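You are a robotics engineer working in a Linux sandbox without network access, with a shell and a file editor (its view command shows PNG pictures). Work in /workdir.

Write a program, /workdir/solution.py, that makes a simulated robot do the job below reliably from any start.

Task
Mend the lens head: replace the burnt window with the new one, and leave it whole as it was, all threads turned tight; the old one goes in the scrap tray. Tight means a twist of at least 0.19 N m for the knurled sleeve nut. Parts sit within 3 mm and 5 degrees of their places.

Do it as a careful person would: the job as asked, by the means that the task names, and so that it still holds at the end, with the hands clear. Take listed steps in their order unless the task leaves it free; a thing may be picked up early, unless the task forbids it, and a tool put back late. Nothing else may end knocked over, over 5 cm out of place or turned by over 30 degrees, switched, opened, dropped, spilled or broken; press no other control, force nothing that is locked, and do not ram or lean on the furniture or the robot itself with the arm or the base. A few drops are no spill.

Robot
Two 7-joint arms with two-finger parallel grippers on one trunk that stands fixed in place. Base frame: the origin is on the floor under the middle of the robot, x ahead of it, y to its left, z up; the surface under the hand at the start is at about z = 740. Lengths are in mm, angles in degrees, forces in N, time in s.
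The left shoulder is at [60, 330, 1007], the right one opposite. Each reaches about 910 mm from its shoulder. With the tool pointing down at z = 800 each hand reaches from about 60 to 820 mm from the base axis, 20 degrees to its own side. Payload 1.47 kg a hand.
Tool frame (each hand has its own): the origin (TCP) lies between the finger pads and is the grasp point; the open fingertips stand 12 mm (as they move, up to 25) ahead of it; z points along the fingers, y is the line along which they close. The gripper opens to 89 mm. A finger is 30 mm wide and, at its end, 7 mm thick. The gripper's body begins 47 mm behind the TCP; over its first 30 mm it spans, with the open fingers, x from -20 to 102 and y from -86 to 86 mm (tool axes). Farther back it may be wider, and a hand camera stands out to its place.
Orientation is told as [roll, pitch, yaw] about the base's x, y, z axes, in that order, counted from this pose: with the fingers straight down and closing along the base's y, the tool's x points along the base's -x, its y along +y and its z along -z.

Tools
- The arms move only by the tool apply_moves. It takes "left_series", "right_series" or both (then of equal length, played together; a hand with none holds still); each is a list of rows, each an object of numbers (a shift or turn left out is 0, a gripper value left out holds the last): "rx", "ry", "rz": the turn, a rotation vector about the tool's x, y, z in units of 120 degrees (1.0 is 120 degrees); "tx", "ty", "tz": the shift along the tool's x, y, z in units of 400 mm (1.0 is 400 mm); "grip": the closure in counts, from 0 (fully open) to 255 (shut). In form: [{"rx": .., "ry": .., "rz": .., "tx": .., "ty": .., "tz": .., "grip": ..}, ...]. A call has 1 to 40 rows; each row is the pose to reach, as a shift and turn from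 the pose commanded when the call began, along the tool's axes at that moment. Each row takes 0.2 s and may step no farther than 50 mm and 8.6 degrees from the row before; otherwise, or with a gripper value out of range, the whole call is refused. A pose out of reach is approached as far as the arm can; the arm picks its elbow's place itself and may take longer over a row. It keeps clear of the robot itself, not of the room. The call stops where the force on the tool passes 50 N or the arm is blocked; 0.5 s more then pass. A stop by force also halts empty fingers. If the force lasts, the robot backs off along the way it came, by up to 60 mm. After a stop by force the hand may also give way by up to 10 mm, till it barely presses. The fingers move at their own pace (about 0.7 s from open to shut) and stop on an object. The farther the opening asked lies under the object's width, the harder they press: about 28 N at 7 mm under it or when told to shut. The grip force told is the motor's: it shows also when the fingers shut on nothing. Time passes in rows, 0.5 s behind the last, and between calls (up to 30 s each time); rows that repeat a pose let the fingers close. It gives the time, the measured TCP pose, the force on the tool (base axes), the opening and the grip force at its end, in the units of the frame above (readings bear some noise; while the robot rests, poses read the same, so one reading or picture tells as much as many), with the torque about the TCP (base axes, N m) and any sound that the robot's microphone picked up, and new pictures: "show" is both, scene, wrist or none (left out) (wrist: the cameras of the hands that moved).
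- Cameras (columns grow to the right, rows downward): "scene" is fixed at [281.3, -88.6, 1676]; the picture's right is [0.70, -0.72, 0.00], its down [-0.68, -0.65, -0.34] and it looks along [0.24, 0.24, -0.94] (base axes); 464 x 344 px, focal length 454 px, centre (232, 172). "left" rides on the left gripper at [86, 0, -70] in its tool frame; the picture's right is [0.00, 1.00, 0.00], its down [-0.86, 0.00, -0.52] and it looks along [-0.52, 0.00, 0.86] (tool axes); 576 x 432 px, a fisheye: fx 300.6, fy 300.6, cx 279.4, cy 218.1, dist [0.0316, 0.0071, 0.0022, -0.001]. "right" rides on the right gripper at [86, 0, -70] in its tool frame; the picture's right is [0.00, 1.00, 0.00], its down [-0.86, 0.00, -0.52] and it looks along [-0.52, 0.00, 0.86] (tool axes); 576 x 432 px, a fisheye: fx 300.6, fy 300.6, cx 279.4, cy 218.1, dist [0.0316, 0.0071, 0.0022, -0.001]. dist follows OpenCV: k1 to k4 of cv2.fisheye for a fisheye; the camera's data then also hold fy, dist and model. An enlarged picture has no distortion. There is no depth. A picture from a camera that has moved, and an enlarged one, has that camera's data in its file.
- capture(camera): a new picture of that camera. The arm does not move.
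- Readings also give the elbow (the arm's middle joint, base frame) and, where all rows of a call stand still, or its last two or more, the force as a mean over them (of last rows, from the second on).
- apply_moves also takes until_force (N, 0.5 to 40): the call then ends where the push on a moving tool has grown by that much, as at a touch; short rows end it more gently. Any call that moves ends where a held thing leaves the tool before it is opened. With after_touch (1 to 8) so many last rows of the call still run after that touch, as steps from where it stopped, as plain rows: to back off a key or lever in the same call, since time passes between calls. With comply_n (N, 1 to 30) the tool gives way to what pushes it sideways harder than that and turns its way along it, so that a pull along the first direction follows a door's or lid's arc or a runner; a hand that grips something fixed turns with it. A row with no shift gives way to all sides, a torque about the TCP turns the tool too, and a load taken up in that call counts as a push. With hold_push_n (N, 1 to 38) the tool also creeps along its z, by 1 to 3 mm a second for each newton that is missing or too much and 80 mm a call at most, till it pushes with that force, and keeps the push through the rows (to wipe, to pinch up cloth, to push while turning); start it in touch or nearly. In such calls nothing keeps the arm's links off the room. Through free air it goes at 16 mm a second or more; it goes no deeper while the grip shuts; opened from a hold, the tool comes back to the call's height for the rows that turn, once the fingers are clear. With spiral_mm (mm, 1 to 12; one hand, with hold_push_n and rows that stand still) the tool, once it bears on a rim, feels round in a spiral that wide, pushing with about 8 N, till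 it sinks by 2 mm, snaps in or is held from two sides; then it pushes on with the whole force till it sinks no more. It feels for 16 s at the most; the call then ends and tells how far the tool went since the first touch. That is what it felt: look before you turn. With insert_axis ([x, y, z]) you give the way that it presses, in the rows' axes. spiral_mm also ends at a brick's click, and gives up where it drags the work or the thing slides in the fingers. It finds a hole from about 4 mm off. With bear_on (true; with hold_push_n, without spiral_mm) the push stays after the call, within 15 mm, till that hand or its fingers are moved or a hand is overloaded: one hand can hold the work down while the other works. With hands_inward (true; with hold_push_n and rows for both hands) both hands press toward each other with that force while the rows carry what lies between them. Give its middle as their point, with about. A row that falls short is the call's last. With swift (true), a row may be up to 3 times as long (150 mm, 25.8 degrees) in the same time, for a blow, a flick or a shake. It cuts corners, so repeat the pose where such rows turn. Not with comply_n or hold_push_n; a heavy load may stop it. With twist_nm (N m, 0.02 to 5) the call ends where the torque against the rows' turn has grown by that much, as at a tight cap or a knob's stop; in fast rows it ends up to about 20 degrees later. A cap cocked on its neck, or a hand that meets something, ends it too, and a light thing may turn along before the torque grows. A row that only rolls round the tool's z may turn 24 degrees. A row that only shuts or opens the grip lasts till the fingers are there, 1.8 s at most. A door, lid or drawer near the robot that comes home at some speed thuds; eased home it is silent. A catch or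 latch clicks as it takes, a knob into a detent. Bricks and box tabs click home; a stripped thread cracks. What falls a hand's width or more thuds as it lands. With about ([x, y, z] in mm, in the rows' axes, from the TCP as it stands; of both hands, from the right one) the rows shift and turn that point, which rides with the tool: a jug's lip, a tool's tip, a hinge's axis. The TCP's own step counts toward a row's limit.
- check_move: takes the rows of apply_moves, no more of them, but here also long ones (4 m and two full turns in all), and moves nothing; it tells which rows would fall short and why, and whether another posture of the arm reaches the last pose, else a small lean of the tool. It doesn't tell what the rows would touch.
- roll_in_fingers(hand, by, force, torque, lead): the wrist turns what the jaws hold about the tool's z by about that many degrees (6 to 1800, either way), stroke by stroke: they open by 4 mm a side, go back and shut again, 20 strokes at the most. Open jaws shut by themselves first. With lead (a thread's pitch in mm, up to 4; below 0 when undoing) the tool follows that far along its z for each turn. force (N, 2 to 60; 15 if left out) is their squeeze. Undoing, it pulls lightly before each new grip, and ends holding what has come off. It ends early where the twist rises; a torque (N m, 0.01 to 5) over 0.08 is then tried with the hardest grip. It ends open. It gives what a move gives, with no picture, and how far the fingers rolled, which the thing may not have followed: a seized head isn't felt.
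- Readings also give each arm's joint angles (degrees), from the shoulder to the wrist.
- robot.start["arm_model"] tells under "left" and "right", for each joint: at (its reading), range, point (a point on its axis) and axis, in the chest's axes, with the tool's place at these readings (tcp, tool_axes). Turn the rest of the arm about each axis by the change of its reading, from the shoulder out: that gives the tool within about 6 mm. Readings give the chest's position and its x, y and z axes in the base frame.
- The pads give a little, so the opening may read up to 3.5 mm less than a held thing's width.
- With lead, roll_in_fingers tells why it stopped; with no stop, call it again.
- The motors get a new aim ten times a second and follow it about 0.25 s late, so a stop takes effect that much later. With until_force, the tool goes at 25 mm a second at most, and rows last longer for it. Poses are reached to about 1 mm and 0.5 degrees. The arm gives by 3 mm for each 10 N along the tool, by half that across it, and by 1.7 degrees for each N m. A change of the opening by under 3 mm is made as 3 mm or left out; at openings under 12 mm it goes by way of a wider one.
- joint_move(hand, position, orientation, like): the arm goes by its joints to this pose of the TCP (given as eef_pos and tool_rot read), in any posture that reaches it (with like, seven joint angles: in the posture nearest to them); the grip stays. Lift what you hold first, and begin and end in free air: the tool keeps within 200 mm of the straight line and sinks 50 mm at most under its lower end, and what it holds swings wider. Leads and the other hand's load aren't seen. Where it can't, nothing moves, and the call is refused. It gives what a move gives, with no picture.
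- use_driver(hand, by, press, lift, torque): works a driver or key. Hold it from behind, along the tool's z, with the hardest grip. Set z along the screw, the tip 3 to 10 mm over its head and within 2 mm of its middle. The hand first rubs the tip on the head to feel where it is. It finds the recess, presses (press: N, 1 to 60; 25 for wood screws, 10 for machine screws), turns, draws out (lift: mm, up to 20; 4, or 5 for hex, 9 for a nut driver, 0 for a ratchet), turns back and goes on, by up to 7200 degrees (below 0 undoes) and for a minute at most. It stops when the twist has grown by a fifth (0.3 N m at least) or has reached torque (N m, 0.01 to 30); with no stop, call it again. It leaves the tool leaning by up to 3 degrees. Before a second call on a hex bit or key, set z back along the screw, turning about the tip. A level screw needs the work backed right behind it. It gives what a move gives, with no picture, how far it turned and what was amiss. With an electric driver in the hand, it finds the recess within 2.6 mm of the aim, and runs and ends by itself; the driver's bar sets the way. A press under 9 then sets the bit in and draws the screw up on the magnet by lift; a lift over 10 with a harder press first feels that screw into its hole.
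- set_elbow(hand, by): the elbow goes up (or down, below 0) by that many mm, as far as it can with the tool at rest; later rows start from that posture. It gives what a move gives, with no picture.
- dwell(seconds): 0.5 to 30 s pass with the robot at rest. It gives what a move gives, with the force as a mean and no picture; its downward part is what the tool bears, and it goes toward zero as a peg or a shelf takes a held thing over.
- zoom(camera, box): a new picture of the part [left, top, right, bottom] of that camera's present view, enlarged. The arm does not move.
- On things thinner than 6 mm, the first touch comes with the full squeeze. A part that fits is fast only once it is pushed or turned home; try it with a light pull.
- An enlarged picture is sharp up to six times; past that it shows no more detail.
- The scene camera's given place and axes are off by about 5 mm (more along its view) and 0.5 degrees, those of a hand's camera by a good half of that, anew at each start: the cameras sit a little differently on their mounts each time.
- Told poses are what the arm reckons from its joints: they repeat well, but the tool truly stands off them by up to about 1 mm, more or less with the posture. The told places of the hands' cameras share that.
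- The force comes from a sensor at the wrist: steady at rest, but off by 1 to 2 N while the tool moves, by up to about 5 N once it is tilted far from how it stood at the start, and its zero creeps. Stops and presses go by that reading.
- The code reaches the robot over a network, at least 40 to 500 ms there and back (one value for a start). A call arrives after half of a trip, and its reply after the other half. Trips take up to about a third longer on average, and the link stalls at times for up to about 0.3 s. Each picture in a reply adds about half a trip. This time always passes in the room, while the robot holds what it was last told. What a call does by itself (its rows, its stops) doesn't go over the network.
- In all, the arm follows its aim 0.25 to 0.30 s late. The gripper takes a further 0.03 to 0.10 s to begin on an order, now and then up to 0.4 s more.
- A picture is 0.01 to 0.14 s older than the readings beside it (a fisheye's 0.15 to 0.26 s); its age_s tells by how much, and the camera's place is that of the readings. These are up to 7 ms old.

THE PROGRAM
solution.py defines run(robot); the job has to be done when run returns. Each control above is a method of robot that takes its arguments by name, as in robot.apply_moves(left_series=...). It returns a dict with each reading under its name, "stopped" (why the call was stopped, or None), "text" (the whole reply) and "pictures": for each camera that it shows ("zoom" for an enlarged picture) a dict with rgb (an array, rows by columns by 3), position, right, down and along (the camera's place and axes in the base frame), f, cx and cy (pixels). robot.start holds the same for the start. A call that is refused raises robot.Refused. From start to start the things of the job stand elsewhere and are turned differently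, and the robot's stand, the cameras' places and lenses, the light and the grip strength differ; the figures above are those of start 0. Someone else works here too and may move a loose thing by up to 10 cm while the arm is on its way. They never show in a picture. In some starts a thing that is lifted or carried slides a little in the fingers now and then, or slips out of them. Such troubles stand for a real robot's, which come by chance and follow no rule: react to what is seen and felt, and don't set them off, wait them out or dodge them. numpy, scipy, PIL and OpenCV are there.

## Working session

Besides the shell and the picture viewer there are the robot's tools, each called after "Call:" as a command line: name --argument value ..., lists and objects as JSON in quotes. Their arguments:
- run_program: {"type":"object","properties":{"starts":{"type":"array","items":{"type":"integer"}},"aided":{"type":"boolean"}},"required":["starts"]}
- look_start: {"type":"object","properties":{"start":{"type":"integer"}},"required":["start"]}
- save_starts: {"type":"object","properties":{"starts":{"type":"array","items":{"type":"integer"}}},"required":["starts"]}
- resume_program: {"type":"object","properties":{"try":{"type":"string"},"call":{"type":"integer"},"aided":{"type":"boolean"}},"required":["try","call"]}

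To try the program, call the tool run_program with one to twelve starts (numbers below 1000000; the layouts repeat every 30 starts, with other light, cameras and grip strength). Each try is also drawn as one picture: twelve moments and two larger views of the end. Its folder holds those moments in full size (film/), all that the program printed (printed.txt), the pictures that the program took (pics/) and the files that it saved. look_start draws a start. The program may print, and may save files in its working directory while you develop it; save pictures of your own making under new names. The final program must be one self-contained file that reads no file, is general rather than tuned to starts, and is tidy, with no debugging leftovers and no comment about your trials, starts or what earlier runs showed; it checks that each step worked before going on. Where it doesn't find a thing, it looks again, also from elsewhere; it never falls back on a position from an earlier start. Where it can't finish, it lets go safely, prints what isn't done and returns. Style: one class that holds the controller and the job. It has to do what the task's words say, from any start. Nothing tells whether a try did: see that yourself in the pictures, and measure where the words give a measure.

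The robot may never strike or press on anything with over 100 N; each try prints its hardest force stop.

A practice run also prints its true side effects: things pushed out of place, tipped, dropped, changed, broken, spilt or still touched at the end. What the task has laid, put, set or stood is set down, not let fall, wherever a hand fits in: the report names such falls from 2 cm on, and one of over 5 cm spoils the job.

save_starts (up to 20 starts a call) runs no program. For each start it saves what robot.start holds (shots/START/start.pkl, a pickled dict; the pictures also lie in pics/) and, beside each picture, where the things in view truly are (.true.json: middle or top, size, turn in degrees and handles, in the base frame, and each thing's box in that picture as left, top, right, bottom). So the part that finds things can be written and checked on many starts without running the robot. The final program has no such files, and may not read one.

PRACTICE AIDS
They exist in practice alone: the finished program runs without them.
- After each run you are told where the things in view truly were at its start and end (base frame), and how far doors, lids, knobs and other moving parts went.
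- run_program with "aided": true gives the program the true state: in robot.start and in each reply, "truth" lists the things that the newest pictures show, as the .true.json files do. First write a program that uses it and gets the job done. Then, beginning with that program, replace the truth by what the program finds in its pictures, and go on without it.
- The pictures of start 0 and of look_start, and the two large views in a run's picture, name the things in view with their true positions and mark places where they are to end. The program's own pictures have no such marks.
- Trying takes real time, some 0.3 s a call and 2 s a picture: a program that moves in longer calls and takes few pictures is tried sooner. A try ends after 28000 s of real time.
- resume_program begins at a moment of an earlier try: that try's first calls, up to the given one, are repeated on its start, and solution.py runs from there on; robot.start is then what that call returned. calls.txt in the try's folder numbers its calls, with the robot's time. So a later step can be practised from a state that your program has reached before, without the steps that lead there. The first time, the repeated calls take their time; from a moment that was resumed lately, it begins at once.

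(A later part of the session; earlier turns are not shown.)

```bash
        """Brings the open fingers over a body till it is seen there at rest; gives the grasp and the body as it lies."""
        for _ in range(3):
            grasp = self.plan_grasp(hand, body)
            if not grasp:
                raise RuntimeError(f'the {hand} hand finds no way to take the {NAME[body.parts[0]]}')
            planned, cover = body, [self.body(self.chain('nozzle'), self.head)] if body.parts[-1] == self.stack[-1] == 'nut' else []
            for looks in range(4):
                lift = np.ptp(self.hull(body)[:, 2]) + 10 + (10 if cover else 0)
                hover = self.grip_place(body, grasp) + UP * lift
                self.travel(hand, hover, grasp.rotation)
                self.open_to(hand, grasp.opening)
                before, body = body, self.watch(hand, body, 12, 5, cover)
                if not body:
                    raise RuntimeError(f'the {NAME[before.parts[0]]} is not where it was')
                if apart(body.foot, planned.foot) > 7 or angle_between(body.axis, planned.axis) > 4:
                    break
                if looks and np.linalg.norm(body.foot - before.foot) < 1:
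                    self.settle(hand, self.grip_place(body, grasp) + UP * lift, grasp.rotation)
                    return grasp, body
        raise RuntimeError(f'the {NAME[body.parts[0]]} does not keep still')

    def close_in(self, hand, body, grasp):
        """Lowers the open fingers round a body and shuts them on it."""
        position, rotation = self.grip_place(body, grasp), self.pose(hand)[1]
        if self.move(hand, position, pace=5, until_force=5):
            raise RuntimeError(f'the fingers met something on the way to the {NAME[body.parts[0]]}')
        self.settle(hand, position, rotation)
        self.shut_on(hand, grasp.width)

    def draw_off(self, hand, body):
        """Lifts a gripped body a little; tells whether it came, and if not, goes back."""
        position = self.pose(hand)[0]
        self.note_load(hand, body)
        if self.move(hand, position + UP * 8, pace=3, until_force=8):
            self.load = None
            self.move(hand, position, pace=3)
            return False
        self.loose.pop(body.parts, None)
        if body.parts == self.askew:
            self.askew = None
        self.stack = tuple(part for part in self.stack if part not in body.parts)
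        return True

    def pick(self, hand, body):
        if hand not in self.calibrated:
            self.calibrate(hand)
        grasp, body = self.line_up(hand, body)
        self.close_in(hand, body, grasp)
        if not self.draw_off(hand, body):
            raise RuntimeError(f'the {NAME[body.parts[0]]} is stuck')
        return grasp

    def squared(self, rotation):
        """The rotation near this one that holds a nearly upright load quite upright."""
        axis = rotation @ self.load.axis
        tilt = angle_between(axis, UP)
        return turn(unit(np.cross(axis, UP)), tilt) @ rotation if 0.8 < tilt < 35 and rotation[2, 2] < -0.95 else rotation

    def resting(self, hand, place, rotation):
        """Where the TCP is when the load, in this rotation, rests on a place."""
        hanging = self.held(hand, rotation)
        return place - np.r_[self.centre(hanging)[:2], self.hull(hanging)[:, 2].min()]

    def free_place(self, hand, pitch):
        """A bare place on the board near the head, and a rotation in which the hand has room there."""
        obstacles = self.obstacles()
        standing = obstacles[obstacles[:, 2] > self.board_height + 8][::2]
        places = self.board[self.board_margin > 38][::3] * (1, 1, 0) + UP * self.board_height
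        room = np.array([apart(standing, place).min() for place in places])
        cost = apart(places, self.head) + 0.3 * (places - self.head)[:, 0] + 3 * np.maximum(65 - room, 0)
        cost += 0.5 * np.maximum(apart(places, self.shoulder['right']) - 480, 0) + 1000 * (room < 42)
        for _ in range(12):
            place = places[cost.argmin()]
            if cost.min() > 1000:
                break
            cost[apart(places, place) < 35] = np.inf
            for step in (0, 30, 60, 90, -30, 120, 150, 180, 210, 240) if pitch <= 0 else (120, 90, 150, 60, 180, 30, 210, 240, 0):
                rotation = attitude(yaw_of(self.home(hand)) + step * SIDE[hand], pitch)
                position = self.resting(hand, place, rotation)
                gap = self.gap(hand)
                if self.clearance(obstacles, position, rotation, gap + 16, fingertip(gap)) > 14 and self.reaches(hand, position, rotation):
                    return place, rotation
        raise RuntimeError('there is no free place on the board')

    def set_down(self, hand, place, rotation, doubt=5):
        """Lowers the load on a place till it touches, lets go and rises."""
        rotation = self.squared(rotation)
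        position = self.resting(hand, place, rotation)
        self.travel(hand, position + UP * (doubt + 28), rotation)
        if self.move(hand, position + UP * doubt, pace=5, until_force=5):
            self.move(hand, position + UP * (doubt + 45))
            raise RuntimeError('something is in the way where the part was to go')
        if not self.move(hand, position - UP * (doubt + 3), pace=2, until_force=3.5):
            raise RuntimeError('the part touched nothing where it was to go')
        body = self.held(hand)
        self.let_go(hand)
        self.loose[body.parts] = body

    def let_go(self, hand):
        """Opens the fingers and draws them up clear of what they held."""
        rise = np.ptp(self.hull(self.held(hand))[:, 2]) + 14 if self.load else 60
        self.open_to(hand, min(self.gap(hand) + 15, 88))
        self.load = None
        self.move(hand, self.pose(hand)[0] + UP * rise, pace=15)

    def park(self, hand, pitch=0):
        """Sets the load down on a free place and sees how it came to rest."""
        parts = self.load.parts
        place, rotation = self.free_place(hand, pitch)
        self.travel(hand, self.resting(hand, place, rotation) + UP * 34, rotation)
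        self.check_load(hand)
        self.set_down(hand, place, rotation)
        body = self.watch(hand, self.loose[parts], lean=5)
        if not body and len(parts) == 1:
            place = self.centre(self.loose.pop(parts))
            body = self.identify(self.look(hand, place, 62), parts[0], place, self.board_height)
        if not body:
            raise RuntimeError(f'the {NAME[parts[0]]} did not stay where it was put')
        self.loose[parts] = body

    def taker(self, body):
        """The hand that can take a body."""
        hands = self.hands_for(body.foot)
        for hand in hands[:-1]:
            self.use(hand)
            if self.plan_grasp(hand, body):
                return hand
        if not hands:
            raise RuntimeError(f'the {NAME[body.parts[0]]} is out of reach')
        return hands[-1]

    def put_by(self, body):
        """Moves a body to a free place on the board, tipping it toward upright on the way."""
        hand = self.taker(body)
        self.park(hand, self.pick(hand, body).final_pitch)

    # ------------------------------------------------------------------ the job

    def unscrew(self):
        """Turns the nut off its thread and puts it by."""
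        hand = 'right'
        grasp, nut = self.line_up(hand, self.top)
        needed = (self.seated(('nut',)).foot[2] + THREAD_LENGTH - nut.foot[2]) * 360 / THREAD_PITCH - 150
        self.tight, turned = False, 0
        self.roll(hand, STROKE / 2 - self.wound(hand))
        self.close_in(hand, nut, grasp)
        while True:
            self.roll(hand, -STROKE, -STROKE / 360 * THREAD_PITCH)
            turned += STROKE
            risen = self.body(('nut',), nut.foot + UP * turned / 360 * THREAD_PITCH)
            if turned > needed and self.draw_off(hand, risen):
                break
            if turned > needed + 4 * STROKE:
                raise RuntimeError('the sleeve nut does not come off')
            self.regrip(hand, STROKE / 2, grasp)
        self.park(hand)

    def regrip(self, hand, wound, grasp):
        self.open_to(hand, grasp.width + 11)
        self.roll(hand, wound - self.wound(hand))
        self.shut_on(hand, grasp.width)

    def screw_tight(self):
        """Turns the nut down its thread till the twist shows that it is tight."""
        hand = 'right'
        grasp, nut = self.line_up(hand, self.top)
        remaining = (nut.foot[2] - self.seated(('nut',)).foot[2]) * 360 / THREAD_PITCH
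        self.roll(hand, -STROKE / 2 - self.wound(hand))
        zero = self.twist(hand)
        self.close_in(hand, nut, grasp)
        for stroke in range(9):
            if stroke:
                self.regrip(hand, -STROKE / 2, grasp)
            advance = STROKE / 360 * THREAD_PITCH + (0 if stroke else 0.8)
            remaining -= STROKE
            if self.roll(hand, STROKE, advance, 23.5 if remaining > 180 else 10, twist_nm=0.15):
                break
        for _ in range(24):
            if self.twist(hand) - zero > TIGHT:
                self.tight = True
                break
            if self.wound(hand) > STROKE / 2 + 10:
                self.regrip(hand, STROKE / 4, grasp)
            self.roll(hand, 4)
        self.let_go(hand)
        self.inspect(hand)
        standing = self.top.foot[2] - self.seated(('nut',)).foot[2]
        if not self.tight or self.stack[-1] != 'nut' or standing > 1.5:
            self.tight = False
            if standing > 1.5:
                self.unscrew()
            raise RuntimeError('the sleeve nut did not run down tight')

    def twist(self, hand):
        """The torque that resists a tightening turn."""
        return -float(np.dot(self.readings[hand + '_ft_torque'], self.pose(hand)[1][:, 2]))

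    def scrap(self):
        """Carries the burnt window to the tray and sets it down there."""
        if self.tray is None:
            raise RuntimeError('the scrap tray is not to be seen')
        body = self.place_of('burnt') or self.seated(('burnt',))
        hand = min(SIDE, key=lambda hand: apart(self.tray.floor, self.shoulder[hand]))
        if body.parts in self.loose and (body.axis[2] < 0.98 or hand not in self.hands_for(body.foot)):
            return self.put_by(body)
        self.pick(hand, body)
        for _ in range(4):
            expected = self.tray.floor
            yaw = min(self.tray.yaw + 90 + np.arange(-3, 3) * 180, key=lambda yaw: abs(yaw - 60 * SIDE[hand]))
            self.travel(hand, self.resting(hand, expected + UP * 75, attitude(yaw)), attitude(yaw))
            if not self.map_tray(self.look(hand)):
                raise RuntimeError('the scrap tray is not where it was')
            if apart(self.tray.floor, expected) < 3:
                break
        self.check_load(hand)
        self.set_down(hand, self.tray.floor, attitude(yaw))
        self.move(hand, self.pose(hand)[0] + UP * 50)
        body = self.watch(hand, self.loose[('burnt',)], lean=5)
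        if not (body and self.map_tray(self.look(hand)) and self.in_tray(body)):
            raise RuntimeError('the burnt window is not seen in the tray')
        self.loose[body.parts], self.scrapped = body, True

    def fit_on(self, part):
        """Fetches a part and lowers it onto its seat on the head."""
        body = self.place_of(part)
        if not body:
            raise RuntimeError(f'the {NAME[part]} is not to be found')
        if body.axis[2] < 0.98:
            return self.put_by(body)
        hand = self.taker(body)
        self.pick(hand, body)
        for _ in range(3):
            if self.lower_onto_head(hand):
                break
        else:
            raise RuntimeError(f'the {NAME[part]} does not go onto its seat')
        self.let_go(hand)
        self.stack = self.chain(body.parts[-1])
        self.inspect(hand)
        if self.stack[-1] != body.parts[-1]:
            raise RuntimeError(f'the {NAME[part]} does not sit in its place')

    def lower_onto_head(self, hand):
        """Lines the load up over the head by sight and lowers it by touch; tells whether it reached its seat."""
        stack, rotation = self.body(self.stack, self.head), self.home(hand)
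        above = self.hull(stack)[:, 2].max() + 12
        for looks in range(4):
            rotation = self.squared(rotation)
            self.travel(hand, np.r_[self.head[:2], above] - rotation @ self.load.foot, rotation)
            self.check_load(hand)
            stack = self.watch(hand, stack, 12, 0.3, [self.held(hand)])
            if not stack:
                raise RuntimeError('the lens head is not where it was')
            self.head[:2] = stack.foot[:2]
            if apart(self.held(hand).foot, stack.foot) < 2 and angle_between(self.held(hand).axis, UP) < 1.5:
                break
        seat = self.seated(self.load.parts).foot + UP * (THREAD_LENGTH if self.load.parts == ('nut',) else 0)
        position = seat - self.pose(hand)[1] @ self.load.foot
        hover = position + UP * (above - 8 - seat[2])
        self.settle(hand, hover, rotation)
        self.move(hand, position - UP * 4, pace=2.5, until_force=4)
        if self.pose(hand)[0][2] - position[2] < 2.5:
            return True
        self.move(hand, hover, pace=5)
        return False

    def next_step(self):
        """Does the one thing that the state of the work calls for; tells whether any was left."""
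        top, burnt = self.stack[-1], self.place_of('burnt')
        self.scrapped = self.scrapped or bool(burnt and self.in_tray(burnt))
        if self.askew:
            self.put_by(self.loose[self.askew])
            self.inspect('right')
        elif 'burnt' in self.stack and top == 'nut':
            self.unscrew()
        elif 'burnt' in self.stack and top != 'burnt':
            self.put_by(self.seated(self.stack[3:]))
        elif top == 'burnt' or burnt and not self.scrapped:
            self.scrap()
        elif top != 'nut':
            self.fit_on({'neck': 'new', 'new': 'ring', 'ring': 'nozzle', 'nozzle': 'nut'}[top])
        elif not self.tight:
            self.screw_tight()
        else:
            return False
        return True

    def empty_hand(self):
        """Sets down whatever the working hand still holds, and opens it."""
        hand = self.hand
        if hand is None:
            return
        if self.load and self.gap(hand) > 8:
            self.set_down(hand, *self.free_place(hand, 0), doubt=22)
        else:
            self.load = None
            if self.readings[hand + '_finger_force'] > 5:
                self.open_to(hand, min(self.gap(hand) + 15, 88))
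            position = self.pose(hand)[0]
            self.move(hand, np.r_[position[:2], max(position[2], self.board_height + 200)], pace=20)
            self.open_to(hand, 70)

    def run(self):
        sure, troubles = False, 0
        for _ in range(60):
            try:
                if not sure:
                    self.empty_hand()
                    if not self.calibrated:
                        self.retire('left')
                    self.take_stock()
                    sure = True
                if not self.next_step():
                    break
            except (RuntimeError, self.robot.Refused) as trouble:
                print('Taking stock again:', trouble)
                sure, troubles = False, troubles + 1
                if troubles > 12:
                    break
        self.finish()

    def finish(self):
        """Clears the hands and tells what, if anything, is not done."""
        for step in self.empty_hand, lambda: self.retire(self.hand or 'right'):
            try:
                step()
            except (RuntimeError, self.robot.Refused) as trouble:
                print('While clearing the hands:', trouble)
        undone = [text for text, done in (('the burnt window is not in the scrap tray', self.scrapped),
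                                          ('the new window is not in the head', 'new' in self.stack),
                                          ('the head is not whole', self.stack[-1] == 'nut'),
                                          ('the sleeve nut is not tightened on the new window', self.tight)) if not done]
        print('Not done: ' + '; '.join(undone) if undone else 'The lens head is mended.')


def run(robot):
    Mender(robot).run()
E
cat > dev/wrap.py <<'E'


# ======================= dev harness (not part of the final program) =======================
import pickle as _pk, time as _tm, traceback as _tb, builtins as _bi
from PIL import Image as _Im
np.set_printoptions(precision=1, suppress=True, linewidth=220)
_TN = {'burnt': 'burnt window', 'new': 'new window', 'ring': 'air ring', 'nozzle': 'copper nozzle', 'nut': 'knurled sleeve nut', 'body': 'lens head'}
_L = open('log.txt', 'w'); _S = Record(truth={}, prev={}, n=0, depth=0, m=None, calls=0)
def _log(*a): _bi.print('  ' * _S.depth + ' '.join(str(x) for x in a), file=_L); _L.flush()
def print(*a): _log('PRINT', *a); _bi.print(' '.join(str(x) for x in a)[:110])
def _fmt(v):
    if isinstance(v, Record) and hasattr(v, 'parts'):
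        s = '<%s %s tilt %.1f hd %.0f m %.2f' % ('+'.join(v.parts), v.foot, angle_between(v.axis, UP), heading(v.axis), v.match)
        t = _S.truth.get(_TN.get(v.parts[0]))
        if t and v.match and 'foot_top_z' in t:
            c = _S.m.centre(_S.m.body(v.parts[:1], v.foot, v.axis)); e = c - t['centre']
            e[2] = v.foot[2] - t['foot_top_z'][0] if (t.get('tilt') or 0) < 3 else e[2]
            s += ' err %s truetilt %s' % (e, t.get('tilt'))
        return s + '>'
    if isinstance(v, Record) and hasattr(v, 'picture'): return 'view%d' % getattr(v, 'n', -1)
    if isinstance(v, Record) and hasattr(v, 'final_pitch'): return 'grasp(yaw %.0f pitch %.0f->%.0f end %s open %.0f cost %.0f)' % (wrap(yaw_of(v.rotation)), np.degrees(np.arctan2(v.rotation[2, 0], -v.rotation[2, 2])), v.final_pitch, v.endwise, v.opening, v.cost)
    if isinstance(v, np.ndarray) and v.shape == (3, 3): return 'R(yaw %.0f pitch %.1f)' % (wrap(yaw_of(v)), np.degrees(np.arctan2(v[2, 0], -v[2, 2])))
    if isinstance(v, (list, tuple)): return '(' + ', '.join(_fmt(x) for x in v[:5]) + (' ..' if len(v) > 5 else '') + ')'
    if isinstance(v, float): return '%.1f' % v
    return str(v)
def _note_truth(r):
    ch = []
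    for t in r.get('truth') or []:
        if 'centre' not in t or any(a in t['name'] for a in ('shirt',)): continue
        n = t['name']; _S.truth[n] = t; v = (np.array(t['centre']), t.get('tilt') or 0)
        if n in _S.prev and (abs(v[0] - _S.prev[n][0]).max() > 1.5 or abs(v[1] - _S.prev[n][1]) > 1.5):
            ch.append('%s %s t%s' % (n.split()[-1] if 'window' not in n else n.split()[0], v[0].astype(int), v[1])); _S.prev[n] = v
        _S.prev.setdefault(n, v)
    return '; '.join(ch)
class Dev(Mender):
    def call(self, control, **a):
        _S.calls += 1
        try: r = super().call(control, **a)
        except self.robot.Refused as e: _log('REFUSED', control, e); raise
        ch = _note_truth(r)
        if control == 'apply_moves':
            h = 'left' if 'left_series' in a else 'right'; s = self.readings; rows = a[h + '_series']
            ex = [l[:90] for l in r['text'].split('\n') if not l.startswith(('time_s', 'left_', 'right_', 'chest')) and 'joints allow' not in l]
            _log('#%d %.1f' % (_S.calls, s['time_s']), h[0], len(rows), 'g%s' % rows[0]['grip'] if 'grip' in rows[0] else '', s[h + '_eef_pos'], s[h + '_tool_rot'], 'F', s[h + '_ft_force'], 'Tz', s[h + '_ft_torque'][2], 'gap', s[h + '_finger_gap'], 'J7', s[h + '_joint angles'][6], 'el', int(s[h + '_elbow'][2]), ex or '', ch)
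        elif ch: _log('truth:', ch)
        return r
    def reaches(self, *a):
        _S.calls += 1; return super().reaches(*a)
    def view(self, picture, hand):
        v = super().view(picture, hand); _S.n += 1; v.n = _S.n
        if SAVE: _pk.dump((picture, {k: x for k, x in self.readings.items() if k.startswith(('left', 'right', 'time'))}, dict(_S.truth), hand, self.mount[hand].copy(), self.head, self.board_height), open('v%03d.pkl' % _S.n, 'wb'))
        return v
    def recognise(self, view, guesses, reach, depth, lean=0.0, cover=()):
        body = self.best_fit(view, guesses, reach, depth, lean, cover); col = self.right_colours(view, body, cover)
        _log('recognise', _fmt(view), _fmt(body), 'colour', col)
        return body if body.match > GOOD_MATCH and col else None
def _trace(name, brief=False):
    f = getattr(Dev, name)
    def g(self, *a, **k):
        if not brief: _log('>', name, _fmt(a))
        _S.depth += 1; t0 = _tm.process_time()
        try: r = f(self, *a, **k)
        finally: _S.depth -= 1
        if r is not None or brief: _log('<', name, _fmt(a) if brief else '', '=', _fmt(r), 'cpu %.1f' % (_tm.process_time() - t0))
        if name == 'calibrate': _log('mount', self.mount, 'head', self.head, 'true', _S.truth.get('lens head', {}).get('centre'))
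        if name in ('inspect', 'take_stock'): _log('stack', self.stack, 'askew', self.askew, 'head', self.head, 'loose', _fmt(list(self.loose.values())), 'plate', self.plate)
        if name == 'map_tray': _log('tray', self.tray, _S.truth.get('scrap tray', {}).get('centre'))
        if name == 'check_load': _log('load', self.load.foot, np.degrees(self.load.axis[:2]))
        return r
    setattr(Dev, name, g)
for _n in 'find_head calibrate feel_height inspect survey spot take_stock check_load line_up close_in draw_off pick set_down let_go park put_by unscrew screw_tight scrap fit_on lower_onto_head empty_hand retire finish identify'.split(): _trace(_n)
for _n in 'plan_grasp free_place likely_places map_tray reaches'.split(): _trace(_n, True)
SAVE = True
def hooks(m): pass
def run(robot):
    _note_truth(robot.start); m = _S.m = Dev(robot); hooks(m)
    try: m.run()
    except Exception: _log(_tb.format_exc()); _bi.print('CRASH', _tb.format_exc()[-400:])
    _log('END', m.readings['time_s'], 'cpu', _tm.process_time(), {k: (v['centre'], v.get('tilt'), v.get('yaw')) for k, v in _S.truth.items()})
E
cat dev/mender.py dev/wrap.py > solution.py; python -c "
import ast;ast.parse(open('solution.py').read())"; wc -l dev/mender.py
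python - <<'E'
import pickle,numpy as np
s=pickle.load(open('/workdir/shots/1/start.pkl','rb')); print(np.array(s['arm_model']['left']['tool_axes'])[2])
E
```

```text
1200 dev/mender.py
[ 0.0015  0.0017 -1.    ]
```

```bash
cd /workdir && ls && ls dev runs && wc -l dev/*.py && cat dev/wrap.py
```

```text
dev
pics
runs
shots
solution.py
start0
dev:
aided.py
base.py
core0.py
hough.py
mender.py
mont.py
off.py
old_aided_solution.py
refine.py
refine2.py
t1.py
t2.py
t3.py
vis.py
wrap.py

runs:
002_start1
003_start9
004_start1
005_start1
006_start1
007_start1
008_start1
009_start2
009_start3
009_start6
010_start0
010_start1
010_start30
010_start31
010_start32
010_start33
010_start34
010_start4
010_start5
010_start7
010_start8
010_start9
011_start1
    77 dev/aided.py
    67 dev/base.py
    35 dev/core0.py
    31 dev/hough.py
  1200 dev/mender.py
    10 dev/mont.py
    23 dev/off.py
   144 dev/old_aided_solution.py
    37 dev/refine.py
    29 dev/refine2.py
    11 dev/t1.py
    17 dev/t2.py
    28 dev/t3.py
   228 dev/vis.py
    79 dev/wrap.py
  2016 total


# ======================= dev harness (not part of the final program) =======================
import pickle as _pk, time as _tm, traceback as _tb, builtins as _bi
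from PIL import Image as _Im
np.set_printoptions(precision=1, suppress=True, linewidth=220)
_TN = {'burnt': 'burnt window', 'new': 'new window', 'ring': 'air ring', 'nozzle': 'copper nozzle', 'nut': 'knurled sleeve nut', 'body': 'lens head'}
_L = open('log.txt', 'w'); _S = Record(truth={}, prev={}, n=0, depth=0, m=None, calls=0)
def _log(*a): _bi.print('  ' * _S.depth + ' '.join(str(x) for x in a), file=_L); _L.flush()
def print(*a): _log('PRINT', *a); _bi.print(' '.join(str(x) for x in a)[:110])
def _fmt(v):
    if isinstance(v, Record) and hasattr(v, 'parts'):
        s = '<%s %s tilt %.1f hd %.0f m %.2f' % ('+'.join(v.parts), v.foot, angle_between(v.axis, UP), heading(v.axis), v.match)
        t = _S.truth.get(_TN.get(v.parts[0]))
        if t and v.match and 'foot_top_z' in t:
            c = _S.m.centre(_S.m.body(v.parts[:1], v.foot, v.axis)); e = c - t['centre']
            e[2] = v.foot[2] - t['foot_top_z'][0] if (t.get('tilt') or 0) < 3 else e[2]
            s += ' err %s truetilt %s' % (e, t.get('tilt'))
        return s + '>'
    if isinstance(v, Record) and hasattr(v, 'picture'): return 'view%d' % getattr(v, 'n', -1)
    if isinstance(v, Record) and hasattr(v, 'final_pitch'): return 'grasp(yaw %.0f pitch %.0f->%.0f end %s open %.0f cost %.0f)' % (wrap(yaw_of(v.rotation)), np.degrees(np.arctan2(v.rotation[2, 0], -v.rotation[2, 2])), v.final_pitch, v.endwise, v.opening, v.cost)
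    if isinstance(v, np.ndarray) and v.shape == (3, 3): return 'R(yaw %.0f pitch %.1f)' % (wrap(yaw_of(v)), np.degrees(np.arctan2(v[2, 0], -v[2, 2])))
    if isinstance(v, (list, tuple)): return '(' + ', '.join(_fmt(x) for x in v[:5]) + (' ..' if len(v) > 5 else '') + ')'
    if isinstance(v, float): return '%.1f' % v
    return str(v)
def _note_truth(r):
    ch = []
    for t in r.get('truth') or []:
        if 'centre' not in t or any(a in t['name'] for a in ('shirt',)): continue
        n = t['name']; _S.truth[n] = t; v = (np.array(t['centre']), t.get('tilt') or 0)
        if n in _S.prev and (abs(v[0] - _S.prev[n][0]).max() > 1.5 or abs(v[1] - _S.prev[n][1]) > 1.5):
            ch.append('%s %s t%s' % (n.split()[-1] if 'window' not in n else n.split()[0], v[0].astype(int), v[1])); _S.prev[n] = v
        _S.prev.setdefault(n, v)
    return '; '.join(ch)
class Dev(Mender):
    def call(self, control, **a):
        _S.calls += 1
        try: r = super().call(control, **a)
        except self.robot.Refused as e: _log('REFUSED', control, e); raise
        ch = _note_truth(r)
        if control == 'apply_moves':
            h = 'left' if 'left_series' in a else 'right'; s = self.readings; rows = a[h + '_series']
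            ex = [l[:90] for l in r['text'].split('\n') if not l.startswith(('time_s', 'left_', 'right_', 'chest')) and 'joints allow' not in l]
            _log('#%d %.1f' % (_S.calls, s['time_s']), h[0], len(rows), 'g%s' % rows[0]['grip'] if 'grip' in rows[0] else '', s[h + '_eef_pos'], s[h + '_tool_rot'], 'F', s[h + '_ft_force'], 'Tz', s[h + '_ft_torque'][2], 'gap', s[h + '_finger_gap'], 'J7', s[h + '_joint angles'][6], 'el', int(s[h + '_elbow'][2]), ex or '', ch)
        elif ch: _log('truth:', ch)
        return r
    def reaches(self, *a):
        _S.calls += 1; return super().reaches(*a)
    def view(self, picture, hand):
        v = super().view(picture, hand); _S.n += 1; v.n = _S.n
        if SAVE: _pk.dump((picture, {k: x for k, x in self.readings.items() if k.startswith(('left', 'right', 'time'))}, dict(_S.truth), hand, self.mount[hand].copy(), self.head, self.board_height), open('v%03d.pkl' % _S.n, 'wb'))
        return v
    def recognise(self, view, guesses, reach, depth, lean=0.0, cover=()):
        body = self.best_fit(view, guesses, reach, depth, lean, cover); col = self.right_colours(view, body, cover)
        _log('recognise', _fmt(view), _fmt(body), 'colour', col)
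        return body if body.match > GOOD_MATCH and col else None
def _trace(name, brief=False):
    f = getattr(Dev, name)
    def g(self, *a, **k):
        if not brief: _log('>', name, _fmt(a))
        _S.depth += 1; t0 = _tm.process_time()
        try: r = f(self, *a, **k)
        finally: _S.depth -= 1
        if r is not None or brief: _log('<', name, _fmt(a) if brief else '', '=', _fmt(r), 'cpu %.1f' % (_tm.process_time() - t0))
        if name == 'calibrate': _log('mount', self.mount, 'head', self.head, 'true', _S.truth.get('lens head', {}).get('centre'))
        if name in ('inspect', 'take_stock'): _log('stack', self.stack, 'askew', self.askew, 'head', self.head, 'loose', _fmt(list(self.loose.values())), 'plate', self.plate)
        if name == 'map_tray': _log('tray', self.tray, _S.truth.get('scrap tray', {}).get('centre'))
        if name == 'check_load': _log('load', self.load.foot, np.degrees(self.load.axis[:2]))
        return r
    setattr(Dev, name, g)
for _n in 'find_head calibrate feel_height inspect survey spot take_stock check_load line_up close_in draw_off pick set_down let_go park put_by unscrew screw_tight scrap fit_on lower_onto_head empty_hand retire finish identify'.split(): _trace(_n)
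for _n in 'plan_grasp free_place likely_places map_tray reaches'.split(): _trace(_n, True)
SAVE = True
def hooks(m): pass
def run(robot):
    _note_truth(robot.start); m = _S.m = Dev(robot); hooks(m)
    try: m.run()
    except Exception: _log(_tb.format_exc()); _bi.print('CRASH', _tb.format_exc()[-400:])
    _log('END', m.readings['time_s'], 'cpu', _tm.process_time(), {k: (v['centre'], v.get('tilt'), v.get('yaw')) for k, v in _S.truth.items()})
```

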